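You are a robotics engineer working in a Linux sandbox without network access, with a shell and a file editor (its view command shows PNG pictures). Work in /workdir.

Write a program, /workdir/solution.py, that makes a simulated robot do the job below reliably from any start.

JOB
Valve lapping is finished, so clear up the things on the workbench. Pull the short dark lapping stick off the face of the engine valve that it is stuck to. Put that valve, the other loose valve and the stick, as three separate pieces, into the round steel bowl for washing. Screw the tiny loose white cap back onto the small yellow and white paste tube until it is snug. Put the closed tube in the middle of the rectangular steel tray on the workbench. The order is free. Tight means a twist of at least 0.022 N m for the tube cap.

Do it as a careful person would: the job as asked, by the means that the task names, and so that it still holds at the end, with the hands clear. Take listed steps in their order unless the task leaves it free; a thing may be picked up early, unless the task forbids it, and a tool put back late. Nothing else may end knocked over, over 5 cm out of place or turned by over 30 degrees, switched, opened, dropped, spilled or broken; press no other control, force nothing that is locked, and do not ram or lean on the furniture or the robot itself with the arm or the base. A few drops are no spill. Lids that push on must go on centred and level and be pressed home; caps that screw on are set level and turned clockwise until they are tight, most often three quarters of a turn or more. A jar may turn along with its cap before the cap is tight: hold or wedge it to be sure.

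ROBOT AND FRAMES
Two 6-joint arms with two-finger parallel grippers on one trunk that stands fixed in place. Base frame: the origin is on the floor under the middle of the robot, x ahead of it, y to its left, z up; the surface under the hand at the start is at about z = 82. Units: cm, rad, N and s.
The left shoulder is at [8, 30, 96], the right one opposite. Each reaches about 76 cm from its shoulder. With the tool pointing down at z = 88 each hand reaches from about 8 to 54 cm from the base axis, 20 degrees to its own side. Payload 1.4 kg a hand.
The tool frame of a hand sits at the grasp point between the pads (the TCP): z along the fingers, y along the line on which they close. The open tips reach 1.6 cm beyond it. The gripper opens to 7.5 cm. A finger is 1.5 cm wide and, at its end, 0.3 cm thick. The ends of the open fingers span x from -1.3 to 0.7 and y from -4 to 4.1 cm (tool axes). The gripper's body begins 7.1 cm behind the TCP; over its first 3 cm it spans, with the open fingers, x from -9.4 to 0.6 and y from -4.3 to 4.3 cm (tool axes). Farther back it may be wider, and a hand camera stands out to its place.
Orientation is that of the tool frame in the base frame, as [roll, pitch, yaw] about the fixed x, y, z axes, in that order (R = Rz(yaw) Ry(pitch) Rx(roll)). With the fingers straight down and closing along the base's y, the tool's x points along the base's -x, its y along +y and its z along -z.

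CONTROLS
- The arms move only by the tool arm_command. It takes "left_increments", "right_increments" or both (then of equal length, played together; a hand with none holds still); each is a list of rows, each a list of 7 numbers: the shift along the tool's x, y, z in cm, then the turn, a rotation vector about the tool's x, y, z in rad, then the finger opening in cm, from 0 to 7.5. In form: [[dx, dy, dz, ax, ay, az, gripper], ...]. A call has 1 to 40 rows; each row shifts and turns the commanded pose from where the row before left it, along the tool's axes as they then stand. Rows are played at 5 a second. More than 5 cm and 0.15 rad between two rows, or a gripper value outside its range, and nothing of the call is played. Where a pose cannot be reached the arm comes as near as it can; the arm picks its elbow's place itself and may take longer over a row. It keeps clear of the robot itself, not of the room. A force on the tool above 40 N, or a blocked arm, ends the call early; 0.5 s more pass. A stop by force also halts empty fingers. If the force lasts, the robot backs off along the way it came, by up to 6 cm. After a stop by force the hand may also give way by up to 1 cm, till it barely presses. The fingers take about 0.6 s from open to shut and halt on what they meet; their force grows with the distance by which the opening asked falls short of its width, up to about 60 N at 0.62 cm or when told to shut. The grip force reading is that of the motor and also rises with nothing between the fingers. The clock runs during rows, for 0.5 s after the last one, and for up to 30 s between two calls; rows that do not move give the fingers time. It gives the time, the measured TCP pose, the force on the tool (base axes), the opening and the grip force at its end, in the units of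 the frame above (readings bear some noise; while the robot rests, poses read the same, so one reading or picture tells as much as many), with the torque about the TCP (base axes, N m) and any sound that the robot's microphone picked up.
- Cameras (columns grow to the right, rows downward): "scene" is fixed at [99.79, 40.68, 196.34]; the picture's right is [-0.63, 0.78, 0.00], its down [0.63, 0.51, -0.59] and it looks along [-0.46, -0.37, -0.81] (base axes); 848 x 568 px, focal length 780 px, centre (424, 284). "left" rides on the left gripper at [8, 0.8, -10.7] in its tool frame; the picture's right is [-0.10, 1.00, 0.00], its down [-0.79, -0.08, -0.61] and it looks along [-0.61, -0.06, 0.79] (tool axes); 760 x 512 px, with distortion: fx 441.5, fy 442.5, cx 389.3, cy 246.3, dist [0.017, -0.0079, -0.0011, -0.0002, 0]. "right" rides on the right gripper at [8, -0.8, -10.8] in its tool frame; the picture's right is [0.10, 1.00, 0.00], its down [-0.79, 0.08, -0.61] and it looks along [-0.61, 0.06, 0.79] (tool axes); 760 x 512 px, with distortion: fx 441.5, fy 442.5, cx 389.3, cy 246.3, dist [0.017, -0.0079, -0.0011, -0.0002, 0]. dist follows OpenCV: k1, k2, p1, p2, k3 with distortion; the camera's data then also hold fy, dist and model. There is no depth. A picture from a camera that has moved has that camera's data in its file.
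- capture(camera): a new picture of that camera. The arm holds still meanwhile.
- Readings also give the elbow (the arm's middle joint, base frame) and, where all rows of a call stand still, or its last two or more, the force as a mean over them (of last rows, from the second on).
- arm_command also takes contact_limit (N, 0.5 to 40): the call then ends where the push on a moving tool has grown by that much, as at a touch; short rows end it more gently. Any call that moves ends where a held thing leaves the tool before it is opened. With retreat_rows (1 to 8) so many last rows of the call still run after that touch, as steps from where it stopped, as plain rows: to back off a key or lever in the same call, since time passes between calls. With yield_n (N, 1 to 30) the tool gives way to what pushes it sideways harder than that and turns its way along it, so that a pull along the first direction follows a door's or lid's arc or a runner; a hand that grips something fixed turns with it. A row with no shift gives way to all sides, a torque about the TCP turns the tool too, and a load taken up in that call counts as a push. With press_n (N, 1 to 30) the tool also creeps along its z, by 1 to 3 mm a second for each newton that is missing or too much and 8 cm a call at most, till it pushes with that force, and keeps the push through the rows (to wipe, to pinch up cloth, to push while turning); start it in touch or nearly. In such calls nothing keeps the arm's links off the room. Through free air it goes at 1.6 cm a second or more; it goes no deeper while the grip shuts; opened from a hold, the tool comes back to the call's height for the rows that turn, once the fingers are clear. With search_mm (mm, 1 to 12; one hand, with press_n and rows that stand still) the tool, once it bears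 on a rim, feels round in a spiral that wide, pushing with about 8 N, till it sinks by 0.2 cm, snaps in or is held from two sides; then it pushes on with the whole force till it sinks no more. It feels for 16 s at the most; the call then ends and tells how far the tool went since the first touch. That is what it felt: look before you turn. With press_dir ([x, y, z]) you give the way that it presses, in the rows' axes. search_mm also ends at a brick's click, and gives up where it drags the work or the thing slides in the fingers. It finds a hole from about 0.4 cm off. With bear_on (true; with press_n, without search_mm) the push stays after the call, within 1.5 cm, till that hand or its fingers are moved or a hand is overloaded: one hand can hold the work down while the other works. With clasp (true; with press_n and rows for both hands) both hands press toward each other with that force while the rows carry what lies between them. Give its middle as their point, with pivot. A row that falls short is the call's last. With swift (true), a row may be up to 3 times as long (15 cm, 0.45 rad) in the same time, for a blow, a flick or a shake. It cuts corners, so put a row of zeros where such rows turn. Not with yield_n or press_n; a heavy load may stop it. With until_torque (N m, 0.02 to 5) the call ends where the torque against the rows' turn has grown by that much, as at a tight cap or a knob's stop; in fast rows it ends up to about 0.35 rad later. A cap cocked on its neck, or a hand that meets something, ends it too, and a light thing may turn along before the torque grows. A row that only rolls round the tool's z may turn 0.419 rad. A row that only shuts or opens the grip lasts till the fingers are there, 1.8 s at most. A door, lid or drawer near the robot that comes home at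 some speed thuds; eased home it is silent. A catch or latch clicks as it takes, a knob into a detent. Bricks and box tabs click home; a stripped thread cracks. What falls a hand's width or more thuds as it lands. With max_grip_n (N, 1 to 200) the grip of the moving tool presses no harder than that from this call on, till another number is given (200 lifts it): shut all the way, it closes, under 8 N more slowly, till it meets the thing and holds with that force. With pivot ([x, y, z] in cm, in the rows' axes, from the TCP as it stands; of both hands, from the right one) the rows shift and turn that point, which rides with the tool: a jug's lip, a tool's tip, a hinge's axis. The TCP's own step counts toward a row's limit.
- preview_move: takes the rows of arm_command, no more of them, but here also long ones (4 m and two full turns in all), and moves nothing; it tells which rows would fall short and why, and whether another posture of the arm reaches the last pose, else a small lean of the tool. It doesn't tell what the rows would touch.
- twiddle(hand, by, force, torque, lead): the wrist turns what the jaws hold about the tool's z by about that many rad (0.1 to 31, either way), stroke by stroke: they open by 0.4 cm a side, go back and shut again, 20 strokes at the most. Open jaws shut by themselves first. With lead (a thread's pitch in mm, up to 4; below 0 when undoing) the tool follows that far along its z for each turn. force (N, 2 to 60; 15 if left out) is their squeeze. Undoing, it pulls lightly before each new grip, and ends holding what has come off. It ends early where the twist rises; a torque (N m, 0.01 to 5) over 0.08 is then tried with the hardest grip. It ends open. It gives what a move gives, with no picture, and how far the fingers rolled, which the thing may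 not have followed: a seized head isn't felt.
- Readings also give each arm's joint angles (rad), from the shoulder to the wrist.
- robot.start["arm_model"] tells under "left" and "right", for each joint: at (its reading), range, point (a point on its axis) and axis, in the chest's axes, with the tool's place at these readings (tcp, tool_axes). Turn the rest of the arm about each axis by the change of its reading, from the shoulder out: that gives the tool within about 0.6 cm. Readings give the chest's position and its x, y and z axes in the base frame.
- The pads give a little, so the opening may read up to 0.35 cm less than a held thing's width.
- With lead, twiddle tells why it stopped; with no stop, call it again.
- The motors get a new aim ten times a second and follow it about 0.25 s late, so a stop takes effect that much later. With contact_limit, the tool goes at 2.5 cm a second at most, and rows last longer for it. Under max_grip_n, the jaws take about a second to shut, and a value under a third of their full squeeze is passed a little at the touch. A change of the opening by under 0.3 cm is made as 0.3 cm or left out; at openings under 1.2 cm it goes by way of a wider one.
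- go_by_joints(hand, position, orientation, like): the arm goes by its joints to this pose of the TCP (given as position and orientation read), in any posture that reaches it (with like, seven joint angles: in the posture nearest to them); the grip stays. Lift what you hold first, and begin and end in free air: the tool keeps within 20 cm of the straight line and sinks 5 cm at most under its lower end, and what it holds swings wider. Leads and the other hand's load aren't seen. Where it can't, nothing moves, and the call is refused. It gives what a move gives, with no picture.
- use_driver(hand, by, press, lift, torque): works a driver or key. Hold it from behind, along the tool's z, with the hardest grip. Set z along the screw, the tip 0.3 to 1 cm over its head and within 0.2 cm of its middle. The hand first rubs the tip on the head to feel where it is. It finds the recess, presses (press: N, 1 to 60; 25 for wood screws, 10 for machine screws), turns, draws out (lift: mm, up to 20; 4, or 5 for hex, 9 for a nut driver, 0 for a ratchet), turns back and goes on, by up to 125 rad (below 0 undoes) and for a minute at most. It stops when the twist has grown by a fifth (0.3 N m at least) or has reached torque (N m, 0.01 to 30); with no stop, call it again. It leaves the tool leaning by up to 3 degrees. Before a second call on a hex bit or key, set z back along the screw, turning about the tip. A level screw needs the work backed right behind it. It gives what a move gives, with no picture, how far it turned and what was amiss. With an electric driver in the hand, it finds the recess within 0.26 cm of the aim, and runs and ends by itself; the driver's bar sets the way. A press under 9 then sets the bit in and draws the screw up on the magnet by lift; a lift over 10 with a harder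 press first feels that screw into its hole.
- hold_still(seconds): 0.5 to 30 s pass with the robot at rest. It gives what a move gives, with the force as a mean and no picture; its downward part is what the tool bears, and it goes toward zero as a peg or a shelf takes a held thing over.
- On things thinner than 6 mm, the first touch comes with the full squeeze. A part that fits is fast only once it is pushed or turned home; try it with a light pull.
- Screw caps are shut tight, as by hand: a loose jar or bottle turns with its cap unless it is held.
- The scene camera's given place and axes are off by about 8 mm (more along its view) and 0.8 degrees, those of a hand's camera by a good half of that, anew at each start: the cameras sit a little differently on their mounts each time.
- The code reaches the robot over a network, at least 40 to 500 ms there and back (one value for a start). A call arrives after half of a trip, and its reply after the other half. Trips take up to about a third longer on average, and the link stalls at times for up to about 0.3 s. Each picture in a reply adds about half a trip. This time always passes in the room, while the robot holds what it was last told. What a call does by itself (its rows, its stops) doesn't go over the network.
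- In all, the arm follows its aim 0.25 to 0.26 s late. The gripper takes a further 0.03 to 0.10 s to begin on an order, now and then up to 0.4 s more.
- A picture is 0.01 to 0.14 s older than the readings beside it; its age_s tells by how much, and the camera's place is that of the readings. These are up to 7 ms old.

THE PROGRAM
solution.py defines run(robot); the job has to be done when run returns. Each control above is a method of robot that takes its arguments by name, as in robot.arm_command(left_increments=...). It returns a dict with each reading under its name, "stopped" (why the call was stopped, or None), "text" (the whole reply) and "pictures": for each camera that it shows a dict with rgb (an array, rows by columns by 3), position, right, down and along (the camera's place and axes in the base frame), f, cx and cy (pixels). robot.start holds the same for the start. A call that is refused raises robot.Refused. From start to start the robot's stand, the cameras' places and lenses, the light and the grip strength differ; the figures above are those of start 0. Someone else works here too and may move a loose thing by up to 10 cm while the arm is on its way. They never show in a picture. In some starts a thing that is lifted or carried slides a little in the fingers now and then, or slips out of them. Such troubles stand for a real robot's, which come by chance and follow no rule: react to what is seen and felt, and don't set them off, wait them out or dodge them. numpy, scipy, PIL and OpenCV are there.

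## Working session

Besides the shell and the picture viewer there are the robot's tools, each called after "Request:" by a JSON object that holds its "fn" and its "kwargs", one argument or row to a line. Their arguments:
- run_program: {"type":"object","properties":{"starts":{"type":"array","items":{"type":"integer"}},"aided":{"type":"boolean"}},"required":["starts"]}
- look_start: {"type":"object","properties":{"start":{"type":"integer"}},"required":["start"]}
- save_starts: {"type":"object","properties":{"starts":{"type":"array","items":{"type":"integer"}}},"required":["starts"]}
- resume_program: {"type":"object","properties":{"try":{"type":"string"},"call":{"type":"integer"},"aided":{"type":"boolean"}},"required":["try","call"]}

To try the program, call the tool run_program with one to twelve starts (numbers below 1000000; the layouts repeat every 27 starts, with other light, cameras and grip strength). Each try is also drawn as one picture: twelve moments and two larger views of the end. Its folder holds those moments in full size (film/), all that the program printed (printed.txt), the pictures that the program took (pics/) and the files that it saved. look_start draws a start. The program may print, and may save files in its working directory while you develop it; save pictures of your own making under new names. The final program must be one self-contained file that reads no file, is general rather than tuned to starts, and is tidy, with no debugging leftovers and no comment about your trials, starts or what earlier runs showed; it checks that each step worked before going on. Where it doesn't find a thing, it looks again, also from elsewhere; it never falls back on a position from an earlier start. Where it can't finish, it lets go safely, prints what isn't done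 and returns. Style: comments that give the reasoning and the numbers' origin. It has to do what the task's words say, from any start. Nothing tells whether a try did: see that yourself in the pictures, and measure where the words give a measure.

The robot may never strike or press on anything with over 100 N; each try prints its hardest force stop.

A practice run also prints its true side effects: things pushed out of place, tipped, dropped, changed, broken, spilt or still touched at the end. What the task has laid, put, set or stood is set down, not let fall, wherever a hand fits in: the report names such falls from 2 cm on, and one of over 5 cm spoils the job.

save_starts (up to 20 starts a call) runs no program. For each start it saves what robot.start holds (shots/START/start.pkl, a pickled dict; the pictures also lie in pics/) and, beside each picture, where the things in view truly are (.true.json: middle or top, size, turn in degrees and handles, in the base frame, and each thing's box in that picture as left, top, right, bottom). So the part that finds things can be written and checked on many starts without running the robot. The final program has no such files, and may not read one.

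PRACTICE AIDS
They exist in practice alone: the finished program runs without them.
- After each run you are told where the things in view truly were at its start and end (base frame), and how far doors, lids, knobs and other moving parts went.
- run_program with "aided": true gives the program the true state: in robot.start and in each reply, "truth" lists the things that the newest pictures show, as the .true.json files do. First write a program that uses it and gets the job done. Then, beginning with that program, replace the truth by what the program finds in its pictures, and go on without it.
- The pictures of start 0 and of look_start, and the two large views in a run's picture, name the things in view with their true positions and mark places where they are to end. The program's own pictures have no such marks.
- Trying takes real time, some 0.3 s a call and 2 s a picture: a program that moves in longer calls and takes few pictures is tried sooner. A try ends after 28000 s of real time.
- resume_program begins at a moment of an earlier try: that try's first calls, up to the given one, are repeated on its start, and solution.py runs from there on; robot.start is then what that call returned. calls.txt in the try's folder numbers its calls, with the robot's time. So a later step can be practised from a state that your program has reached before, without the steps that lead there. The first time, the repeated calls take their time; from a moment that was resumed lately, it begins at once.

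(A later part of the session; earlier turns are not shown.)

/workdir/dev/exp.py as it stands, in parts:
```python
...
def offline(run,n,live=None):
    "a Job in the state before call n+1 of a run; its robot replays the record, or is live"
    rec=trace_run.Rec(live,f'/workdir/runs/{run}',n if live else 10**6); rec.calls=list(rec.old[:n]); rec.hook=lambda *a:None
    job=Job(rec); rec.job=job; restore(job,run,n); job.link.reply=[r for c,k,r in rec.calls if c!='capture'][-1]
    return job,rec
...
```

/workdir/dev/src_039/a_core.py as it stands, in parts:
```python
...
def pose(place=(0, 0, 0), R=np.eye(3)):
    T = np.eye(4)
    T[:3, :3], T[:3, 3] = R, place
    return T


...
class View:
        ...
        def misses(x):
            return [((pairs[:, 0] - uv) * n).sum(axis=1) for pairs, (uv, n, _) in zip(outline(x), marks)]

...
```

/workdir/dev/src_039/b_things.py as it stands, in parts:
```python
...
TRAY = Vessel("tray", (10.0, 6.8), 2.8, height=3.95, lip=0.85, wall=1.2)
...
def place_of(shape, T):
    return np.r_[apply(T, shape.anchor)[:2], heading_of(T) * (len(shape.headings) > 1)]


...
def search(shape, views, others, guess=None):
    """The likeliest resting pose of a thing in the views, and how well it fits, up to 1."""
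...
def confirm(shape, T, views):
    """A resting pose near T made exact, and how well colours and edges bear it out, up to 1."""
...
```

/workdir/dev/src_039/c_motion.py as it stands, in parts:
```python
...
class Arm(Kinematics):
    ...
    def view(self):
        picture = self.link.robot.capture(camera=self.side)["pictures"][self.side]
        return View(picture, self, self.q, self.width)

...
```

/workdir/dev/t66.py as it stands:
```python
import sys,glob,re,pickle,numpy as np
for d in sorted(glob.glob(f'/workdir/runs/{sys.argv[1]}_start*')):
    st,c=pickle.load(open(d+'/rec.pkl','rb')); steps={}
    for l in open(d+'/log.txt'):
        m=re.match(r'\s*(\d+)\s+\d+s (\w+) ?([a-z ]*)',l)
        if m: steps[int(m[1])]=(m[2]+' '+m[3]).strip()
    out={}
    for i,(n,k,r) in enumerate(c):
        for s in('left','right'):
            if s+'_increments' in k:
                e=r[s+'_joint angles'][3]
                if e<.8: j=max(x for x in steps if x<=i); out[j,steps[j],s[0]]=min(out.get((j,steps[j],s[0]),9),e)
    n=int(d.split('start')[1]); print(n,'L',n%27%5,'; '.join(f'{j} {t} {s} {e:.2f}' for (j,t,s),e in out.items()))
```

Request:
{"fn": "run_program", "kwargs": {
  "starts": [124,141,146,142,143,144,140,151,152],
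  "aided": true
}}

```text
start 124: the program ran to its end; ended at 504 s after 215 calls; force stops 0; side effects: none; picture: runs/039_start124/film.png
truly, at the start (base frame, cm): intake valve middle [51.9, 5.4, 83.5], turned -90.0 degrees; steel wash bowl middle [63.0, 18.0, 85.0], turned -90.0 degrees; exhaust valve middle [47.9, 15.2, 82.6], turned 148.0 degrees; lapping stick middle [45.9, 8.2, 82.9], turned -90.0 degrees; valve paste tube middle [45.0, -16.1, 82.9], turned 90.0 degrees; small steel tray middle [61.0, -22.0, 84.0], turned -90.0 degrees; wire brush middle [42.4, -48.6, 82.8], turned -90.0 degrees; tube cap middle [45.0, 0.0, 82.4], turned -90.0 degrees; paint brush middle [65.0, -48.0, 82.7], turned -70.0 degrees; cotton rag middle [67.8, 57.6, 82.1], its own corners [[57.0, 68.3, 82.2], [57.1, 46.7, 82.2], [78.9, 46.8, 82.1], [78.5, 68.8, 82.2]], 98% lying open
truly, at the end (base frame, cm): intake valve middle [62.6, 16.0, 83.8], turned -131.0 degrees; steel wash bowl middle [63.0, 18.0, 85.0], turned -90.0 degrees; exhaust valve middle [64.0, 17.7, 83.0], turned -83.0 degrees; lapping stick middle [64.1, 19.8, 83.2], turned -111.0 degrees; valve paste tube middle [60.8, -22.0, 83.1], turned 123.0 degrees; small steel tray middle [61.0, -22.0, 84.0], turned -90.0 degrees; wire brush middle [42.4, -48.6, 82.8], turned -90.0 degrees; tube cap middle [61.9, -24.7, 83.2], turned 23.0 degrees; right workbench drawer middle [49.7, -31.8, 67.0], slid to 0.0 (shut 0.0, open 32.0); left workbench drawer middle [49.7, 26.7, 67.0], slid to 0.0 (shut 0.0, open 32.0); paint brush middle [65.0, -48.0, 82.7], turned -70.0 degrees
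truly, parts that move: left workbench drawer slides from 0 (shut) to 320 (open) mm: 0 at the start, 0 to 0 on the way, 0 at the end; right workbench drawer slides from 0 (shut) to 320 (open) mm: 0 at the start, 0 to 0 on the way, 0 at the end
The job is done.

start 141: the program ran to its end; ended at 489 s after 209 calls; force stops 0; side effects: none; picture: runs/039_start141/film.png
truly, at the start (base frame, cm): intake valve middle [51.9, 5.4, 83.5], turned -90.0 degrees; steel wash bowl middle [63.0, 18.0, 85.0], turned -90.0 degrees; exhaust valve middle [47.9, 15.2, 82.6], turned 148.0 degrees; lapping stick middle [45.9, 8.2, 82.9], turned -90.0 degrees; valve paste tube middle [45.0, -16.1, 82.9], turned 90.0 degrees; small steel tray middle [61.0, -22.0, 84.0], turned -90.0 degrees; wire brush middle [42.4, -48.6, 82.8], turned -90.0 degrees; tube cap middle [45.0, 0.0, 82.4], turned -90.0 degrees; paint brush middle [65.0, -48.0, 82.7], turned -70.0 degrees; cotton rag middle [67.8, 57.6, 82.1], its own corners [[57.0, 68.3, 82.2], [57.1, 46.7, 82.2], [78.9, 46.8, 82.1], [78.5, 68.8, 82.2]], 98% lying open
truly, at the end (base frame, cm): intake valve middle [63.4, 16.0, 83.1], turned -98.0 degrees; steel wash bowl middle [63.0, 18.0, 85.0], turned -90.0 degrees; exhaust valve middle [63.5, 20.5, 83.1], turned 91.0 degrees; lapping stick middle [63.8, 17.9, 83.2], turned -95.0 degrees; valve paste tube middle [61.4, -22.4, 83.1], turned -70.0 degrees; small steel tray middle [61.0, -22.0, 84.0], turned -90.0 degrees; wire brush middle [42.4, -48.6, 82.8], turned -90.0 degrees; tube cap middle [60.9, -19.4, 83.2], turned 9.0 degrees; right workbench drawer middle [49.7, -31.8, 67.0], slid to 0.0 (shut 0.0, open 32.0); left workbench drawer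 middle [49.7, 26.7, 67.0], slid to 0.0 (shut 0.0, open 32.0); paint brush middle [65.0, -48.0, 82.7], turned -70.0 degrees
truly, parts that move: left workbench drawer slides from 0 (shut) to 320 (open) mm: 0 at the start, 0 to 0 on the way, 0 at the end; right workbench drawer slides from 0 (shut) to 320 (open) mm: 0 at the start, 0 to 0 on the way, 0 at the end
The job is done.

start 146: the program ran to its end; ended at 493 s after 211 calls; force stops 0; side effects: none; picture: runs/039_start146/film.png
truly, at the start (base frame, cm): intake valve middle [51.9, 5.4, 83.5], turned -90.0 degrees; steel wash bowl middle [63.0, 18.0, 85.0], turned -90.0 degrees; exhaust valve middle [47.9, 15.2, 82.6], turned 148.0 degrees; lapping stick middle [45.9, 8.2, 82.9], turned -90.0 degrees; valve paste tube middle [45.0, -16.1, 82.9], turned 90.0 degrees; small steel tray middle [61.0, -22.0, 84.0], turned -90.0 degrees; wire brush middle [42.4, -48.6, 82.8], turned -90.0 degrees; tube cap middle [45.0, 0.0, 82.4], turned -90.0 degrees; paint brush middle [65.0, -48.0, 82.7], turned -70.0 degrees; cotton rag middle [67.8, 57.6, 82.1], its own corners [[57.0, 68.3, 82.2], [57.1, 46.7, 82.2], [78.9, 46.8, 82.1], [78.5, 68.8, 82.2]], 98% lying open
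truly, at the end (base frame, cm): intake valve middle [62.9, 15.6, 83.1], turned -103.0 degrees; steel wash bowl middle [63.0, 18.0, 85.0], turned -90.0 degrees; exhaust valve middle [63.2, 20.2, 83.1], turned -120.0 degrees; lapping stick middle [63.3, 18.5, 83.1], turned -107.0 degrees; valve paste tube middle [61.5, -22.4, 83.1], turned -69.0 degrees; small steel tray middle [61.0, -22.0, 84.0], turned -90.0 degrees; wire brush middle [42.4, -48.6, 82.8], turned -90.0 degrees; tube cap middle [60.9, -19.5, 83.2], turned 11.0 degrees; right workbench drawer middle [49.7, -31.8, 67.0], slid to 0.0 (shut 0.0, open 32.0); left workbench drawer middle [49.7, 26.7, 67.0], slid to 0.0 (shut 0.0, open 32.0); paint brush middle [65.0, -48.0, 82.7], turned -70.0 degrees
truly, parts that move: left workbench drawer slides from 0 (shut) to 320 (open) mm: 0 at the start, 0 to 0 on the way, 0 at the end; right workbench drawer slides from 0 (shut) to 320 (open) mm: 0 at the start, 0 to 0 on the way, 0 at the end
The job is done.

start 142: the program ran to its end; ended at 529 s after 199 calls; force stops 0; side effects: none; picture: runs/039_start142/film.png
truly, at the start (base frame, cm): intake valve middle [51.9, 15.4, 83.5], turned -90.0 degrees; steel wash bowl middle [63.0, 28.0, 85.0], turned -90.0 degrees; exhaust valve middle [47.9, 25.2, 82.6], turned 148.0 degrees; lapping stick middle [45.9, 18.2, 82.9], turned -90.0 degrees; valve paste tube middle [45.0, -6.1, 82.9], turned 90.0 degrees; small steel tray middle [61.0, -12.0, 84.0], turned -90.0 degrees; wire brush middle [42.4, -38.6, 82.8], turned -90.0 degrees; tube cap middle [45.0, 10.0, 82.4], turned -90.0 degrees; paint brush middle [65.0, -38.0, 82.7], turned -70.0 degrees
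truly, at the end (base frame, cm): intake valve middle [64.1, 25.6, 83.4], turned -87.0 degrees; steel wash bowl middle [63.0, 28.0, 85.0], turned -90.0 degrees; exhaust valve middle [63.6, 29.8, 83.0], turned -60.0 degrees; lapping stick middle [63.8, 28.1, 83.2], turned -83.0 degrees; valve paste tube middle [61.2, -12.6, 83.1], turned -74.0 degrees; small steel tray middle [61.0, -12.0, 84.0], turned -90.0 degrees; wire brush middle [42.4, -38.6, 82.8], turned -90.0 degrees; right workbench drawer middle [49.7, -21.8, 67.0], slid to 0.0 (shut 0.0, open 32.0); paint brush middle [65.0, -38.0, 82.7], turned -70.0 degrees; tube cap middle [60.9, -9.7, 83.2], turned 22.0 degrees
truly, parts that move: left workbench drawer slides from 0 (shut) to 320 (open) mm: 0 at the start, 0 to 0 on the way, 0 at the end; right workbench drawer slides from 0 (shut) to 320 (open) mm: 0 at the start, 0 to 0 on the way, 0 at the end
The job is done.

start 143: the program ran to its end; ended at 614 s after 250 calls; force stops 0; side effects: none; picture: runs/039_start143/film.png
truly, at the start (base frame, cm): intake valve middle [46.9, 10.4, 83.5], turned -90.0 degrees; steel wash bowl middle [58.0, 23.0, 85.0], turned -90.0 degrees; exhaust valve middle [42.9, 20.2, 82.6], turned 148.0 degrees; lapping stick middle [40.9, 13.2, 82.9], turned -90.0 degrees; valve paste tube middle [40.0, -11.1, 82.9], turned 90.0 degrees; small steel tray middle [56.0, -17.0, 84.0], turned -90.0 degrees; wire brush middle [37.4, -43.6, 82.8], turned -90.0 degrees; paint brush middle [60.0, -43.0, 82.7], turned -70.0 degrees; tube cap middle [40.0, 5.0, 82.4], turned -90.0 degrees; cotton rag middle [62.8, 62.6, 82.1], its own corners [[52.0, 73.3, 82.2], [52.1, 51.7, 82.2], [73.9, 51.8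, 82.1], [73.5, 73.8, 82.2]], 98% lying open
truly, at the end (base frame, cm): intake valve middle [57.9, 20.7, 83.1], turned -95.0 degrees; steel wash bowl middle [58.0, 23.0, 85.0], turned -90.0 degrees; exhaust valve middle [58.6, 25.4, 83.1], turned 65.0 degrees; lapping stick middle [58.2, 22.9, 83.1], turned -89.0 degrees; valve paste tube middle [56.3, -17.3, 83.1], turned -81.0 degrees; small steel tray middle [56.0, -17.0, 84.0], turned -90.0 degrees; wire brush middle [37.4, -43.6, 82.8], turned -90.0 degrees; tube cap middle [56.4, -14.3, 83.2], turned 101.0 degrees; right workbench drawer middle [44.7, -26.8, 67.0], slid to 0.0 (shut 0.0, open 32.0); paint brush middle [60.0, -43.0, 82.7], turned -70.0 degrees
truly, parts that move: left workbench drawer slides from 0 (shut) to 320 (open) mm: 0 at the start, 0 to 0 on the way, 0 at the end; right workbench drawer slides from 0 (shut) to 320 (open) mm: 0 at the start, 0 to 0 on the way, 0 at the end
Setback: the tray is not where it was seen.
Setback: the tray is not where it was seen.
The job is done.

start 144: the program ran to its end; ended at 500 s after 209 calls; force stops 0; side effects: none; picture: runs/039_start144/film.png
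truly, at the start (base frame, cm): intake valve middle [51.9, 10.4, 83.5], turned -90.0 degrees; steel wash bowl middle [63.0, 23.0, 85.0], turned -90.0 degrees; exhaust valve middle [47.9, 20.2, 82.6], turned 148.0 degrees; lapping stick middle [45.9, 13.2, 82.9], turned -90.0 degrees; valve paste tube middle [45.0, -11.1, 82.9], turned 90.0 degrees; small steel tray middle [61.0, -17.0, 84.0], turned -90.0 degrees; wire brush middle [42.4, -43.6, 82.8], turned -90.0 degrees; tube cap middle [45.0, 5.0, 82.4], turned -90.0 degrees; paint brush middle [65.0, -43.0, 82.7], turned -70.0 degrees; cotton rag middle [67.8, 62.6, 82.1], its own corners [[57.0, 73.3, 82.2], [57.1, 51.7, 82.2], [78.9, 51.8, 82.1], [78.5, 73.8, 82.2]], 98% lying open
truly, at the end (base frame, cm): intake valve middle [62.9, 20.8, 83.1], turned -92.0 degrees; steel wash bowl middle [63.0, 23.0, 85.0], turned -90.0 degrees; exhaust valve middle [63.6, 25.4, 83.1], turned 71.0 degrees; lapping stick middle [63.4, 23.5, 83.1], turned -101.0 degrees; valve paste tube middle [60.7, -16.5, 83.1], turned 123.0 degrees; small steel tray middle [61.0, -17.0, 84.0], turned -90.0 degrees; wire brush middle [42.4, -43.6, 82.8], turned -90.0 degrees; tube cap middle [61.8, -19.2, 83.2], turned 22.0 degrees; right workbench drawer middle [49.7, -26.8, 67.0], slid to 0.0 (shut 0.0, open 32.0); left workbench drawer middle [49.7, 31.7, 67.0], slid to 0.0 (shut 0.0, open 32.0); paint brush middle [65.0, -43.0, 82.7], turned -70.0 degrees
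truly, parts that move: left workbench drawer slides from 0 (shut) to 320 (open) mm: 0 at the start, 0 to 0 on the way, 0 at the end; right workbench drawer slides from 0 (shut) to 320 (open) mm: 0 at the start, 0 to 0 on the way, 0 at the end
The job is done.

start 140: the program ran to its end; ended at 515 s after 204 calls; force stops 0; side effects: none; picture: runs/039_start140/film.png
truly, at the start (base frame, cm): intake valve middle [46.9, 5.4, 83.5], turned -90.0 degrees; steel wash bowl middle [58.0, 18.0, 85.0], turned -90.0 degrees; exhaust valve middle [42.9, 15.2, 82.6], turned 148.0 degrees; lapping stick middle [40.9, 8.2, 82.9], turned -90.0 degrees; valve paste tube middle [40.0, -16.1, 82.9], turned 90.0 degrees; small steel tray middle [56.0, -22.0, 84.0], turned -90.0 degrees; wire brush middle [37.4, -48.6, 82.8], turned -90.0 degrees; paint brush middle [60.0, -48.0, 82.7], turned -70.0 degrees; tube cap middle [40.0, 0.0, 82.4], turned -90.0 degrees; cotton rag middle [62.8, 57.6, 82.1], its own corners [[52.0, 68.3, 82.2], [52.1, 46.7, 82.2], [73.9, 46.8, 82.1], [73.5, 68.8, 82.2]], 98% lying open
truly, at the end (base frame, cm): intake valve middle [57.7, 15.6, 83.3], turned -116.0 degrees; steel wash bowl middle [58.0, 18.0, 85.0], turned -90.0 degrees; exhaust valve middle [58.0, 20.3, 83.1], turned -134.0 degrees; lapping stick middle [58.5, 18.2, 83.1], turned -101.0 degrees; valve paste tube middle [55.9, -22.4, 83.1], turned -85.0 degrees; small steel tray middle [56.0, -22.0, 84.0], turned -90.0 degrees; wire brush middle [37.4, -48.6, 82.8], turned -90.0 degrees; tube cap middle [56.2, -19.5, 83.2], turned 0.0 degrees; right workbench drawer middle [44.7, -31.8, 67.0], slid to 0.0 (shut 0.0, open 32.0); paint brush middle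 [60.0, -48.0, 82.7], turned -70.0 degrees
truly, parts that move: left workbench drawer slides from 0 (shut) to 320 (open) mm: 0 at the start, 0 to 0 on the way, 0 at the end; right workbench drawer slides from 0 (shut) to 320 (open) mm: 0 at the start, 0 to 0 on the way, 0 at the end
The job is done.

start 151: the program ran to its end; ended at 563 s after 235 calls; force stops 0; side effects: none; picture: runs/039_start151/film.png
truly, at the start (base frame, cm): intake valve middle [51.9, 5.4, 83.5], turned -90.0 degrees; steel wash bowl middle [63.0, 18.0, 85.0], turned -90.0 degrees; exhaust valve middle [47.9, 15.2, 82.6], turned 148.0 degrees; lapping stick middle [45.9, 8.2, 82.9], turned -90.0 degrees; valve paste tube middle [45.0, -16.1, 82.9], turned 90.0 degrees; small steel tray middle [61.0, -22.0, 84.0], turned -90.0 degrees; wire brush middle [42.4, -48.6, 82.8], turned -90.0 degrees; tube cap middle [45.0, 0.0, 82.4], turned -90.0 degrees; paint brush middle [65.0, -48.0, 82.7], turned -70.0 degrees; cotton rag middle [67.8, 57.6, 82.1], its own corners [[57.0, 68.3, 82.2], [57.1, 46.7, 82.2], [78.9, 46.8, 82.1], [78.5, 68.8, 82.2]], 98% lying open
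truly, at the end (base frame, cm): intake valve middle [63.5, 15.8, 83.2], turned -97.0 degrees; steel wash bowl middle [63.2, 18.0, 85.0], turned -90.0 degrees; exhaust valve middle [64.0, 20.1, 83.1], turned -87.0 degrees; lapping stick middle [62.0, 17.9, 83.2], turned -88.0 degrees; valve paste tube middle [60.7, -22.3, 83.1], turned -86.0 degrees; small steel tray middle [61.0, -22.0, 84.0], turned -90.0 degrees; wire brush middle [42.4, -48.6, 82.8], turned -90.0 degrees; tube cap middle [61.1, -19.3, 83.2], turned 174.0 degrees; right workbench drawer middle [49.7, -31.8, 67.0], slid to 0.0 (shut 0.0, open 32.0); left workbench drawer middle [49.7, 26.7, 67.0], slid to 0.0 (shut 0.0, open 32.0); paint brush middle [65.0, -48.0, 82.7], turned -70.0 degrees
truly, parts that move: left workbench drawer slides from 0 (shut) to 320 (open) mm: 0 at the start, 0 to 0 on the way, 0 at the end; right workbench drawer slides from 0 (shut) to 320 (open) mm: 0 at the start, 0 to 0 on the way, 0 at the end
Setback: something is in the left hand's way.
The job is done.

start 152: the program ran to its end; ended at 497 s after 208 calls; force stops 0; side effects: none; picture: runs/039_start152/film.png
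truly, at the start (base frame, cm): intake valve middle [51.9, 15.4, 83.5], turned -90.0 degrees; steel wash bowl middle [63.0, 28.0, 85.0], turned -90.0 degrees; exhaust valve middle [47.9, 25.2, 82.6], turned 148.0 degrees; lapping stick middle [45.9, 18.2, 82.9], turned -90.0 degrees; valve paste tube middle [45.0, -6.1, 82.9], turned 90.0 degrees; small steel tray middle [61.0, -12.0, 84.0], turned -90.0 degrees; wire brush middle [42.4, -38.6, 82.8], turned -90.0 degrees; tube cap middle [45.0, 10.0, 82.4], turned -90.0 degrees; paint brush middle [65.0, -38.0, 82.7], turned -70.0 degrees
truly, at the end (base frame, cm): intake valve middle [63.2, 25.8, 83.1], turned -85.0 degrees; steel wash bowl middle [63.2, 28.0, 85.0], turned -90.0 degrees; exhaust valve middle [63.7, 30.2, 83.0], turned 84.0 degrees; lapping stick middle [63.5, 27.7, 83.2], turned 38.0 degrees; valve paste tube middle [60.8, -11.8, 83.1], turned 132.0 degrees; small steel tray middle [60.9, -12.0, 84.0], turned -90.0 degrees; wire brush middle [42.4, -38.6, 82.8], turned -90.0 degrees; left workbench drawer middle [49.7, 36.7, 67.0], slid to 0.0 (shut 0.0, open 32.0); right workbench drawer middle [49.7, -21.8, 67.0], slid to 0.0 (shut 0.0, open 32.0); tube cap middle [62.4, -14.3, 83.2], turned -118.0 degrees; paint brush middle [65.0, -38.0, 82.7], turned -70.0 degrees
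truly, parts that move: left workbench drawer slides from 0 (shut) to 320 (open) mm: 0 at the start, 0 to 0 on the way, 0 at the end; right workbench drawer slides from 0 (shut) to 320 (open) mm: 0 at the start, 0 to 0 on the way, 0 at the end
Setback: something is in the left hand's way.
The job is done.
```

```bash
cd /workdir; grep -A75 "stow right tube" runs/039_start143/log.txt | cut -c1-190; python3 - <<'EOF'
import glob,numpy as np
np.set_printoptions(precision=2,suppress=True)
for d in sorted(glob.glob('/workdir/runs/039_start*')):
    R=[l.split() for l in open(d+'/misses.txt')]
    sw=np.array([[float(r[3]),float(r[6])] for r in R if r[0]=='swing']); se=np.array([float(r[4]) for r in R if r[0]=='settle'])
    print(d[-3:],'swing',len(sw),np.median(sw[:,0]).round(2),np.sort(sw[:,0])[-4:],'least elbow',np.sort(sw[:,1])[:3],'settle',len(se),np.median(se).round(2),np.sort(se)[-4:])
EOF
python3 dev/t66.py 039
```

```text
199   446s stow right tube tray
199   446s take right tube
199   446s put_into right tray 0.00
202   454s    search tray [ 58.47 -18.44   1.59] 0.74 [0]
205   466s    search tray [ 58.37 -15.74   1.6 ] 0.78 [0]
208   479s    search tray [ 58.45 -18.13   1.59] 0.71 [0]
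211   492s    search tray [ 58.36 -15.76   1.6 ] 0.80 [0]
211   492s   SETBACK in put_into the tray is not where it was seen
211   492s recover 
212   494s stow right tube tray
212   494s take right tube
212   494s put_into right tray 0.00
215   505s    search tray [ 58.45 -17.95   1.59] 0.72 [0]
218   518s    search tray [ 58.38 -15.73   1.6 ] 0.78 [0]
221   530s    search tray [ 58.48 -18.04   1.59] 0.72 [0]
224   543s    search tray [ 58.37 -15.6    1.59] 0.80 [0]
224   543s   SETBACK in put_into the tray is not where it was seen
224   543s recover 
225   545s lay_on_bench right -10
226   551s set_down right T[ 37.36 -10.    84.15] x[-1.   0.   0.1] 4.50
228   553s    settle right [ 37.36 -10.    85.15] miss [0.25 0.1  0.01] [ 0.2 -0.1 -0.2] q [0.47 0.72 1.39 1.21 1.53 0.49] [2]
230   555s    fingers right w 3.89 [1]
232   558s stow right tube tray
232   558s take right tube
234   559s    search tube [ 39.56 -10.04   3.11] 0.77 [0]
235   563s    settle right [37.17 -9.96 86.16] miss [-0.07  0.07  0.01] [0.2 0.3 0. ] q [0.49 0.61 1.52 1.12 1.57 0.55] [1]
237   565s outlined tube (.)
238   568s    fingers right w 2.59 [1]
238   568s    holds tube [1.67 0.   0.76] [ 1.    0.   -0.05] tip z 82.20
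239   569s put_into right tray 0.00
241   575s    search tray [ 58.5  -15.81   1.59] 0.84 [0]
241   575s set_down right T[ 58.27 -14.39  84.91] x[-0.04  1.    0.  ] 6.45
242   578s    settle right [ 58.27 -14.39  85.91] miss [0.2  0.19 0.11] [ 0.1 -0.2  0. ] q [0.2  1.06 0.74 1.29 1.61 1.76] [1]
244   580s    fingers right w 3.81 [1]
246   582s seen_in tray tube
246   582s look_at [ 58.5  -15.81  82.  ] 28 -2
249   594s    search tray [ 58.28 -15.74   1.6 ] 0.84 [0]
249   594s    on_floor tube [ 0.2  -0.18  1.09  1.61] 0.62 [0]
249   594s    (negative test)
249   594s    on_floor tube [ 2.3   4.6   1.09 -1.47] 0.27 [0]
249   594s finish 
249   594s recover 
124 swing 38 0.21 [0.34 0.34 0.39 0.41] least elbow [0.84 0.89 0.89] settle 44 0.14 [0.3  0.31 0.35 0.44]
140 swing 38 0.2 [0.32 0.32 0.35 0.35] least elbow [0.8  0.86 0.9 ] settle 34 0.12 [0.22 0.24 0.25 0.55]
141 swing 37 0.21 [0.38 0.38 0.42 0.43] least elbow [0.82 0.85 0.9 ] settle 41 0.16 [0.33 0.36 0.52 0.53]
142 swing 37 0.17 [0.31 0.34 0.37 0.57] least elbow [0.85 0.86 0.89] settle 31 0.13 [0.26 0.27 0.28 0.28]
143 swing 47 0.23 [0.46 0.47 0.51 0.63] least elbow [0.78 0.87 0.87] settle 38 0.15 [0.29 0.31 0.35 0.42]
144 swing 37 0.17 [0.32 0.36 0.37 0.49] least elbow [0.76 0.85 0.87] settle 40 0.15 [0.29 0.3  0.32 0.35]
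146 swing 37 0.21 [0.38 0.39 0.47 0.51] least elbow [0.82 0.84 0.9 ] settle 43 0.17 [0.3  0.31 0.32 0.49]
151 swing 40 0.26 [0.6  0.66 1.72 3.33] least elbow [0.68 0.72 0.86] settle 59 0.21 [0.89 0.91 0.96 1.11]
152 swing 39 0.21 [0.37 0.45 0.47 2.41] least elbow [0.81 0.84 0.88] settle 35 0.14 [0.24 0.29 0.39 1.69]
124 L 1 100 take left cap l 0.67; 108 outlined cap l 0.65
140 L 0 192 put_into right tray r 0.80; 195 set_down right r 0.76
141 L 1 
142 L 2 
143 L 3 239 put_into right tray r 0.78; 241 set_down right r 0.73
144 L 4 74 put_into left bowl l 0.76; 77 set_down left l 0.72
146 L 1 
151 L 1 75 put_into left bowl l 0.68; 78 set_down left l 0.74; 84 recover l 0.74; 85 put_into left bowl l 0.72; 87 set_down left l 0.65; 113 take left cap l 0.70; 121 outlined cap l 0.73; 123 take right tube l 0.58
152 L 2 36 recover l 0.72
```

```bash
cd /workdir; cat dev/pics.py; grep -n "search tray" runs/039_start*/log.txt | cut -c1-120; sed -n '/^def spots/,/^def fit_lying/p' src/b_things.py
```

```text
"python3 dev/pics.py RUN first last [cols scale]: montage of the pictures of calls first..last"
import sys,pickle; sys.path.insert(0,'/workdir/dev'); from mont import mont
st,c=pickle.load(open(sys.argv[1]+'/rec.pkl','rb')); a,b=int(sys.argv[2]),int(sys.argv[3])
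P=[(i+1,k['camera'],r['pictures'][k['camera']]['rgb']) for i,(n,k,r) in enumerate(c) if n=='capture' and a<=i+1<=b]
mont([p[2] for p in P],'/workdir/dev/o.png',int(sys.argv[4]) if len(sys.argv)>4 else 3,float(sys.argv[5]) if len(sys.argv)>5 else .6,[f'{p[0]} {p[1]}' for p in P])
runs/039_start124/log.txt:6: 26    56s    search tray [ 60.29 -25.2    1.51] 0.88 [0]
runs/039_start124/log.txt:189:207   475s    search tray [ 60.3  -25.55   1.51] 0.81 [0]
runs/039_start124/log.txt:195:214   485s    search tray [ 60.34 -25.39   1.5 ] 0.84 [0]
runs/039_start140/log.txt:6: 26    62s    search tray [ 56.32 -21.67   1.58] 0.93 [0]
runs/039_start140/log.txt:185:195   474s    search tray [ 56.22 -21.92   1.58] 0.81 [0]
runs/039_start140/log.txt:191:203   494s    search tray [ 56.28 -21.73   1.58] 0.88 [0]
runs/039_start141/log.txt:6: 26    58s    search tray [ 61.23 -22.17   1.57] 0.88 [0]
runs/039_start141/log.txt:184:200   449s    search tray [ 61.2  -22.26   1.56] 0.85 [0]
runs/039_start141/log.txt:190:208   468s    search tray [ 61.21 -22.06   1.56] 0.80 [0]
runs/039_start142/log.txt:6: 26    65s    search tray [ 61.07 -13.03   1.55] 0.95 [0]
runs/039_start142/log.txt:184:190   490s    search tray [ 61.2  -13.14   1.55] 0.84 [0]
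runs/039_start142/log.txt:190:198   509s    search tray [ 61.12 -12.94   1.55] 0.85 [0]
runs/039_start143/log.txt:6: 26    57s    search tray [ 58.37 -15.63   1.6 ] 0.94 [0]
runs/039_start143/log.txt:196:202   454s    search tray [ 58.47 -18.44   1.59] 0.74 [0]
runs/039_start143/log.txt:197:205   466s    search tray [ 58.37 -15.74   1.6 ] 0.78 [0]
runs/039_start143/log.txt:198:208   479s    search tray [ 58.45 -18.13   1.59] 0.71 [0]
runs/039_start143/log.txt:199:211   492s    search tray [ 58.36 -15.76   1.6 ] 0.80 [0]
runs/039_start143/log.txt:205:215   505s    search tray [ 58.45 -17.95   1.59] 0.72 [0]
runs/039_start143/log.txt:206:218   518s    search tray [ 58.38 -15.73   1.6 ] 0.78 [0]
runs/039_start143/log.txt:207:221   530s    search tray [ 58.48 -18.04   1.59] 0.72 [0]
runs/039_start143/log.txt:208:224   543s    search tray [ 58.37 -15.6    1.59] 0.80 [0]
runs/039_start143/log.txt:223:241   575s    search tray [ 58.5  -15.81   1.59] 0.84 [0]
runs/039_start143/log.txt:229:249   594s    search tray [ 58.28 -15.74   1.6 ] 0.84 [0]
runs/039_start144/log.txt:6: 26    58s    search tray [ 62.02 -16.1    1.59] 0.94 [0]
runs/039_start144/log.txt:184:201   469s    search tray [ 62.06 -16.31   1.58] 0.80 [0]
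runs/039_start144/log.txt:190:208   479s    search tray [ 62.05 -16.39   1.58] 0.84 [0]
runs/039_start146/log.txt:6: 26    58s    search tray [ 60.41 -21.04   1.59] 0.92 [0]
runs/039_start146/log.txt:184:202   453s    search tray [ 60.47 -21.24   1.58] 0.84 [0]
runs/039_start146/log.txt:190:210   472s    search tray [ 60.46 -21.12   1.59] 0.86 [0]
runs/039_start151/log.txt:6: 26    61s    search tray [ 60.23 -25.24   1.51] 0.95 [0]
runs/039_start151/log.txt:195:226   524s    search tray [ 60.3  -25.47   1.5 ] 0.83 [0]
runs/039_start151/log.txt:201:234   544s    search tray [ 60.22 -25.34   1.51] 0.82 [0]
runs/039_start152/log.txt:6: 26    56s    search tray [ 61.49 -12.53   1.57] 0.93 [0]
runs/039_start152/log.txt:193:200   466s    search tray [ 61.6  -12.64   1.56] 0.82 [0]
runs/039_start152/log.txt:199:207   475s    search tray [ 61.56 -12.75   1.56] 0.86 [0]
def spots(shape, views, others):
    """Places on the bench that are greyer (or yellower) than the wood, where the anchor may be."""
    grid = bench_grid(*WORK_AREA, 0.15, apply(lying(shape, 0, 0, 0), shape.inside[0, 0])[2])
    total, seen = np.zeros((2, *grid.shape[:2]), np.float32)
    for view in views:
        values = sample(view.layers, view.project(grid))
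        weight = (values[..., 3] > 0.99) * view.sharpness(grid)
        if weight.any():
            fall = np.percentile(values[weight > 0][:, :3], 60, axis=0) - values[..., :3]
            total += weight * np.clip(fall @ shape.looks[0], 0, 1.5)
            seen += weight
    level = blur(total / (seen + 1e-9), 1)
    if isinstance(shape, Vessel):
        return grid[::7, ::7][blur(level, 20)[::7, ::7] > 0.5][:, :2]
    level -= cv2.morphologyEx(level, cv2.MORPH_OPEN, np.ones((27, 27)))  # nothing over 4 cm wide
    level[np.linalg.norm(np.abs(grid[..., :2]) - SHOULDER, axis=-1) > SPAN] = 0
    for other, T in others.items():
        level[other.beyond_rim(apply(inv(T), grid)) < 0.6] = 0
    peaks = (level > 0.3) & (level >= cv2.dilate(level, np.ones((5, 5))) - 0.03)
    ranked = grid[peaks][np.argsort(-level[peaks]), :2]
    _, first = np.unique(np.round(ranked / 0.6), axis=0, return_index=True)
    return ranked[np.sort(first)[:400]]


def search(shape, views, others, guess=None):
    """The likeliest resting pose of a thing in the views, and how well it fits, up to 1."""
    found = spots(shape, views, others)
    places = np.dstack(np.broadcast_arrays(found[:, :1], found[:, 1:], shape.headings))
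    best = []
    for start in range(0, len(places), 30):
        part = places[start:start + 30]
        scores = likeness(shape, part.reshape(-1, 3), views).reshape(len(part), -1)
        best += zip(scores.max(axis=1), part[np.arange(len(part)), scores.argmax(axis=1)])
    found = [(None, 0.0)] if guess is None else [confirm(shape, guess, views)]
    if not best:
        return found[0]
    places = np.array([place for _, place in sorted(best, key=lambda item: -item[0])[:20]])
    ahead, aside, turn = np.array(list(itertools.product((0, -1, 1, -3, 3), (0, -1, 1), (0, -1, 1)))).T
    for size in (0.5, 0.4, 0.3, 0.2, 0.1):
        shift = size * (ahead + 1j * aside) * np.exp(1j * places[:, 2:])
        swivel = 0.12 * size * turn * (len(shape.headings) > 1)
        tries = places[:, None] + np.dstack(np.broadcast_arrays(shift.real, shift.imag, swivel))
        scores = likeness(shape, tries.reshape(-1, 3), views).reshape(len(places), -1)
        places = tries[np.arange(len(places)), scores.argmax(axis=1)]
    ranked = places[np.argsort(-scores.max(axis=1))]
    while len(ranked) and len(found) < 4:
        found.append(confirm(shape, lying(shape, *ranked[0]), views))
        ranked = ranked[np.linalg.norm((ranked - ranked[0]) * [1, 1, 2], axis=1) > 0.8]
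    return max(found, key=lambda item: item[1])


def confirm(shape, T, views):
    """A resting pose near T made exact, and how well colours and edges bear it out, up to 1."""
    def worth(view):
        points = apply(T, shape.inside[:, 0])
        return (sample(view.layers, view.project(points))[:, 3] * view.sharpness(points)).mean()

    views = sorted(views, key=worth, reverse=True)[:3]
    if shape is CAP and views:
        T = cap_attitude(middle_of(CAP, T), views[0])
    T, on_edges = fit_lying(shape, T, views)
    return T, (likeness(shape, place_of(shape, T)[None], views)[0] + on_edges) / 2


def cap_attitude(spot, view):
    """The pose of the cap near a spot; a fall may have left it on its side or mouth up."""
    edges, shifts = blur(view.edges, 1.2), bench_grid((-0.45, 0.46), (-0.45, 0.46), 0.075, 0).reshape(-1, 3)
    turns = [[0, -np.pi / 2, 0]] + [heading * UP for heading in np.radians(np.arange(0, 180, 12))]
    poses = [at_rest(CAP, pose(spot, rot(turn)) @ pose(-CAP.middle)) for turn in turns]
    T, _ = max((best_shift(CAP, T, shifts, view, edges, 1) for T in poses), key=lambda item: item[1])
    # Of the face that shows, a mouth's rim is lighter than its inside by 0.3 to 0.6, a top's by 0.05 at most.
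    flip = pose(2 * CAP.middle, rot(np.pi * UP))
    if apply(inv(T), view.camera[:3, 3])[0] > 0:
        T = T @ flip
    rim, inside = (sample(view.layers, view.project(apply(T, share * CAP.ring(0, 24)[:, 0])))[:, 1]
                   for share in (0.86, 0.5))
    return at_rest(CAP, T if np.median(rim - inside) > 0.16 else T @ flip)


def in_fingers(points, opening):
    """Which points (tool frame) lie inside a finger or the gripper's body."""
    x, y, z = np.moveaxis(points, -1, 0)
    y = np.abs(y) - opening / 2
    thickness = np.interp(z, [-4.5, -1, 1.6], [2.3, 0.9, 0.4])
    finger = (z < 1.7) & (x > -0.75 - 0.85 * (1.6 - z)) & (y > -0.1) & (y < thickness)
    return (x < 0.72) & (z > -10) & (finger | ((z < -6) & (x > -9.4) & (y + opening / 2 < 5)))


def visible(points, view, things, hands):
    """Which points no thing and no hand (pose, opening) hides from a view."""
    eye = view.camera[:3, 3]
    way = points[:, None] + unit(eye - points)[:, None] * np.r_[0.05:1:0.05, 1:9:0.12][:, None]
    hidden = np.zeros(way.shape[:2], bool)
    for shape, T in things:
        hidden |= shape.gap(apply(inv(T), way)) < -0.025
    for tool, opening in hands:
        hidden |= in_fingers(apply(inv(tool), way), opening)
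    uv = view.project(points)
    return ~hidden.any(axis=1) & view.within(uv)


def edge_score(view, edges, outlines):
    """How well each of many outlines follows clean edges; print, with edges all ways, counts nothing."""
    uv = view.project(outlines)
    length = np.linalg.norm(uv[..., 1, :] - uv[..., 0, :], axis=-1).mean(axis=0)
    uv, n = with_normals(uv)
    across, along = edge_strength(edges, uv, n), edge_strength(edges, uv, n[..., ::-1] * [-1, 1])
    return (across - along) / (across + along + 0.02) * view.within(uv) @ length / length.sum()


def scout(pairs, frame, spread, view, edges):
    """The pixels at which an outline fits best, sought widely so that no neighbouring edge
    misleads the exact fit: random poses, drawn ever nearer to the best ones so far."""
    local, chance, best = apply(inv(frame), pairs), np.random.default_rng(0), np.zeros((1, 6))

    def moved(x):
        return apply(frame, local + x[:, None, None, :3] + np.cross(x[:, None, None, 3:], local))

    for scale, softness in ((1.3, 2.5), (0.5, 2), (0.25, 1.5), (0.12, 1)):
        x = best[chance.integers(len(best), size=2000)] + scale * spread * chance.normal(size=(2000, 6))
        soft = blur(edges, softness)
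        score = in_parts(lambda x: edge_score(view, soft, moved(x)), x, 200) - 0.005 * ((x / spread) ** 2).sum(axis=1)
        best = x[np.argsort(-score)[:40]]
    return view.project(moved(best[:1])[0, :, 0])


def fit_outlines(things, freedoms, views, holders=None):
    """Move things (shape, pose) onto the edges in the views.

    A freedom is (frame, spread): how far a thing may be shifted along and turned about that
    frame's axes. For held things, `holders` tells which view's hand each belongs to.
    Returns the poses, the share of each outline that lies on edges, and how far the last
    view's hand is from where the calibration has it, if the first one's is right."""
    held, count = holders is not None, len(things)
    play = 0.3 if held else 0.12  # the calibration is less exact far from the survey's postures
    spread = np.concatenate([s for _, s in freedoms] + [[play] * 3] * (len(views) - 1))

    def shifts(x):
        return np.r_[0, 0, 0, x[6 * count:]].reshape(-1, 3)

    def poses(x):
        return [pose(shifts(x)[holders[i] if held else 0]) @ F @ step(x[6 * i:6 * i + 6]) @ inv(F) @ T
                for i, ((_, T), (F, _)) in enumerate(zip(things, freedoms))]

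    def outline(x):
        moved = poses(x)
        return [views[k].project(apply(moved[i], pairs) - shifts(x)[k]) for k, i, pairs in parts]

    def visible_parts(x):
        for k, view in enumerate(views):
            seen = [(shape, pose(-shifts(x)[k]) @ T) for (shape, _), T in zip(things, poses(x))]
            hands = [(pose(shift - shifts(x)[k]) @ v.tool, v.opening) for v, shift in zip(views, shifts(x)) if held]
            for i, (shape, T) in enumerate(seen):
                pairs = shape.outline(apply(inv(T), view.camera[:3, 3]))
                points = apply(T, pairs[:, 0])
                keep = visible(points, view, seen, hands)
                if not held:
                    keep &= sample(view.layers, view.project(points))[:, 3] > 0.99
                if keep.sum() > 4:
                    yield k, i, pairs[keep]

    x, marks = np.zeros(len(spread)), []
    edges = [view.edges if held else view.edges * view.layers[..., 3:] for view in views]
    parts = list(visible_parts(x))
    for k, i, pairs in parts:
        frame, own = freedoms[i]
        wide = np.hypot(own, np.repeat([play * (k != (holders[i] if held else 0)), 0], 3))
        marks.append(scout(apply(things[i][1], pairs), frame, wide, views[k], edges[k]))
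    x = least_squares(lambda x: np.concatenate([(uv[:, 0] - mark).ravel() / 5 for uv, mark in zip(outline(x), marks)]
                                               + [x / spread]), x, x_scale=spread).x
    for reaches in ((4, 3), (3, 2)):  # what is hidden changes as the things move
        parts = list(visible_parts(x))
        if not parts:
            return poses(x), np.zeros(count), np.zeros(3)
        x, fits = snap_outline(outline, [edges[k] for k, _, _ in parts], x, spread, reaches)
    fits = [np.concatenate([fit for fit, part in zip(fits, parts) if part[1] == i] + [[]]) for i in range(count)]
    return poses(x), np.array([fit.sum() / max(len(fit), 15) for fit in fits]), shifts(x)[-1]


def fit_lying(shape, T, views):
```

```bash
cd /workdir; python3 dev/pics.py 039_start143 202 211
```

```text
Traceback (most recent call last):
  File "/workdir/dev/pics.py", line 3, in <module>
    st,c=pickle.load(open(sys.argv[1]+'/rec.pkl','rb')); a,b=int(sys.argv[2]),int(sys.argv[3])
                     ~~~~^^^^^^^^^^^^^^^^^^^^^^^^^^^^^
FileNotFoundError: [Errno 2] No such file or directory: '039_start143/rec.pkl'
```

```bash
cd /workdir; python3 dev/pics.py runs/039_start143 202 211 2 0.8; sed -n '/^def likeness/,/^def spots/p' src/b_things.py;  sed -n '/^def fit_lying/,$p' src/b_things.py
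```

```text
def likeness(shape, places, views):
    """For rows of (x, y, heading): how much it looks as if the thing lay there, up to 1.

    A part that no view shows counts as a miss, with half its weight."""
    count = shape.inside.shape[1]
    local = apply(lying(shape, 0, 0, 0), np.concatenate([shape.inside, shape.outside], axis=1))
    x, y, heading = places.T[:, :, None, None]
    flat = (local[..., 0] + 1j * local[..., 1]) * np.exp(1j * heading) + x + 1j * y
    points = np.stack(np.broadcast_arrays(flat.real, flat.imag, local[..., 2]), axis=-1)
    total, seen = np.zeros((2, len(places), len(local)))
    for view in views:
        near = view.within(view.project(points[:, 0, 0]), -120)
        values = sample(view.layers, view.project(points[near]))
        level = np.einsum("pmkc,mc->pmk", values[..., :3], shape.looks)
        inside = (level[..., :count].mean(axis=-1) + level[..., :count].min(axis=-1)) / 2
        weight = (values[..., 3].min(axis=-1) > 0.99) * view.sharpness(points[near, :, 0])
        total[near] += weight * np.tanh(1.3 * np.maximum(level[..., count:].min(axis=-1) - inside, -0.5))
        seen[near] += weight
    return total / (seen + 1e-9) @ shape.weights / (np.where(seen > 0, 1, 0.5) @ shape.weights)


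def spots(shape, views, others):
def fit_lying(shape, T, views):
    """Move a thing on the bench onto the edges in the views. Returns its pose and the share of
    its outline that fits. Only a vessel is large enough to show an error in the camera's height."""
    height = 0.25 if isinstance(shape, Vessel) else 0.03
    freedom = pose(T[:3, 3]), np.array([0.5, 0.5, height, 0.003, 0.003, 0.15])
    (T,), (fit,), _ = fit_outlines([(shape, T)], [freedom], views)
    return at_rest(shape, T), fit


def best_shift(shape, T, shifts, view, edges, stride):
    """The pose T, shifted to where the thing's outline follows the edges best, and its score there."""
    eye = apply(inv(T), view.camera[:3, 3])
    pairs = shape.outline(eye)[::stride]
    pairs = apply(T, pairs[shape.gap(pairs[:, 0] + 0.1 * unit(eye)) > -0.03])
    scores = edge_score(view, edges, pairs + shifts[:, None, None])
    return pose(shifts[scores.argmax()]) @ T, scores.max()


def look_into(vessel, at, view):
    """Wipe all edges from a view but those inside a vessel that are not the vessel's own."""
    def pixels(out, down):
        return [view.project(apply(at, vessel.rim(out, 60)[:, 0] - down * UP)).round().astype(np.int32)]

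    inside = cv2.fillPoly(np.zeros(view.size[::-1], np.uint8), pixels(-vessel.lip - 0.35, 0), 1)
    cv2.polylines(inside, pixels(-0.45 - vessel.wall, vessel.height - vessel.floor), True, 0, 9)
    view.edges *= (inside * view.layers[..., 3])[..., None]


def on_floor(shape, vessel, at, view):
    """The likeliest pose of a thing in a vessel, and how well its outline follows edges there.

    Steel does not stand out from steel by its colour, so only edges count. Those of the
    thing are then wiped from the view, so that it is not found twice."""
    grid = bench_grid((-7, 7), (-7, 7), 0.17, 0).reshape(-1, 3)
    shifts = grid[vessel.beyond_rim(grid) < -3.4] @ at[:3, :3].T  # half a piece's length from the rim
    edges, centred = blur(view.edges, 1.5), pose(-shape.middle * [1, 0, 0]) @ shape.rest
    poses = [pose(at[:3, 3] + vessel.floor * UP, rot(heading * UP)) @ centred for heading in shape.headings]
    T, score = max((best_shift(shape, T, shifts, view, edges, 3) for T in poses), key=lambda item: item[1])
    for a, b in zip(shape.sections[:, 0], shape.sections[1:, 0]):
        corners = view.project(apply(T, np.r_[shape.ring(a, 12), shape.ring(b, 12)][:, 0]))
        corners = cv2.convexHull(corners.round().astype(np.int32))
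        cv2.polylines(cv2.fillPoly(view.edges, [corners], 0), [corners], True, 0, 7)
    return T, score
```

View /workdir/dev/o.png

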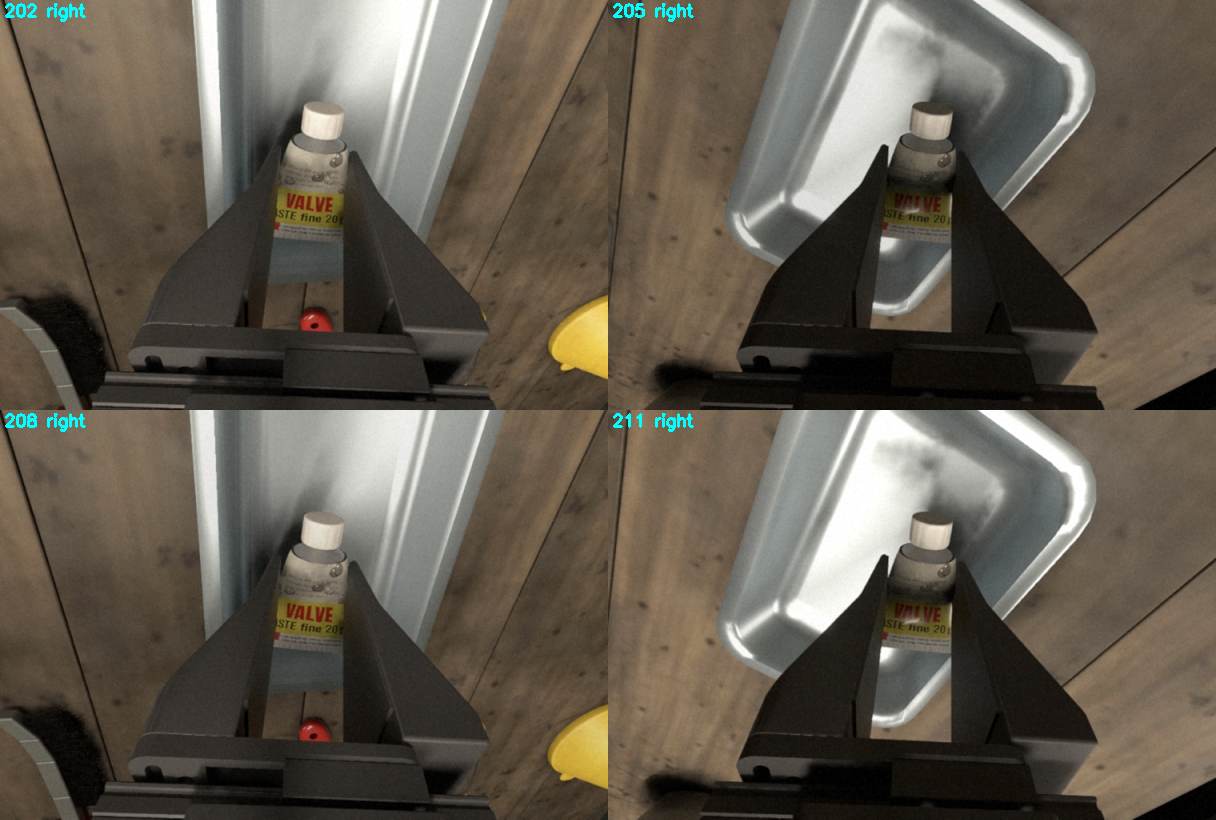

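```bash
cd /workdir; cat > dev/t69.py <<'EOF'
import sys; sys.path.insert(0,'/workdir/dev'); from exp import *
np.set_printoptions(precision=2,suppress=True,linewidth=220)
job,rec=offline('039_start143',199); T0=job.known[TRAY]
for n in (202,205,208,215,221):
    job,rec=offline('039_start143',n-1); v=[job.right.view()]
    for d in ((0,0),(0,2),(0,-2),(0,4),(0,-4),(2,0),(0,7),(0,-7)):
        G=pose([*d,0])@T0; T,f=confirm(TRAY,G,v); print(n,d,place_of(TRAY,T),'%.2f'%f,end=' | ')
    T,f=search(TRAY,v,{}); print('\n   free',place_of(TRAY,T),f)
EOF
python3 dev/t69.py
```

```text
202 (0, 0) [ 58.43 -15.83   1.59] 0.50 | 202 (0, 2) [ 58.39 -13.9    1.59] 0.47 | 202 (0, -2) [ 58.46 -17.56   1.59] 0.74 | 202 (0, 4) [ 58.36 -12.2    1.59] 0.41 | 202 (0, -4) [ 58.48 -18.99   1.59] 0.70 | 202 (2, 0) [ 58.43 -15.84   1.59] 0.49 | 202 (0, 7) [58.3  -9.02  1.59] 0.36 | 202 (0, -7) [ 58.53 -21.91   1.59] 0.45 | 
   free [ 58.47 -18.44   1.59] 0.7425864569930352
205 (0, 0) [ 58.37 -15.74   1.6 ] 0.78 | 205 (0, 2) [ 58.36 -14.83   1.59] 0.71 | 205 (0, -2) [ 58.37 -15.74   1.6 ] 0.79 | 205 (0, 4) [ 58.32 -12.96   1.6 ] 0.52 | 205 (0, -4) [ 58.47 -19.45   1.6 ] 0.56 | 205 (2, 0) [ 58.37 -15.74   1.6 ] 0.78 | 205 (0, 7) [58.21 -8.65  1.6 ] 0.40 | 205 (0, -7) [ 58.55 -22.39   1.6 ] 0.43 | 
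   free [ 58.37 -15.74   1.6 ] 0.7753845155323422
208 (0, 0) [ 58.41 -15.8    1.59] 0.50 | 208 (0, 2) [ 58.37 -13.89   1.59] 0.47 | 208 (0, -2) [ 58.44 -18.     1.59] 0.75 | 208 (0, 4) [ 58.34 -12.04   1.59] 0.44 | 208 (0, -4) [ 58.46 -18.66   1.59] 0.72 | 208 (2, 0) [ 58.41 -15.8    1.59] 0.50 | 208 (0, 7) [58.28 -9.    1.59] 0.33 | 208 (0, -7) [ 58.51 -22.04   1.59] 0.47 | 
   free [ 58.45 -18.13   1.59] 0.7113456926142454
215 (0, 0) [ 58.41 -15.79   1.59] 0.50 | 215 (0, 2) [ 58.38 -13.67   1.59] 0.46 | 215 (0, -2) [ 58.45 -17.97   1.59] 0.72 | 215 (0, 4) [ 58.34 -11.9    1.59] 0.43 | 215 (0, -4) [ 58.47 -19.14   1.59] 0.70 | 215 (2, 0) [ 58.41 -15.79   1.59] 0.50 | 215 (0, 7) [58.28 -8.7   1.59] 0.32 | 215 (0, -7) [ 58.53 -22.73   1.59] 0.43 | 
   free [ 58.45 -17.95   1.59] 0.7228758854711794
221 (0, 0) [ 58.44 -15.79   1.59] 0.50 | 221 (0, 2) [ 58.41 -14.07   1.59] 0.46 | 221 (0, -2) [ 58.48 -17.97   1.59] 0.73 | 221 (0, 4) [ 58.38 -12.21   1.59] 0.41 | 221 (0, -4) [ 58.5  -18.96   1.59] 0.69 | 221 (2, 0) [ 58.44 -15.79   1.59] 0.50 | 221 (0, 7) [58.31 -8.77  1.59] 0.36 | 221 (0, -7) [ 58.55 -22.16   1.59] 0.44 | 
   free [ 58.48 -18.04   1.59] 0.7206868835951618
```

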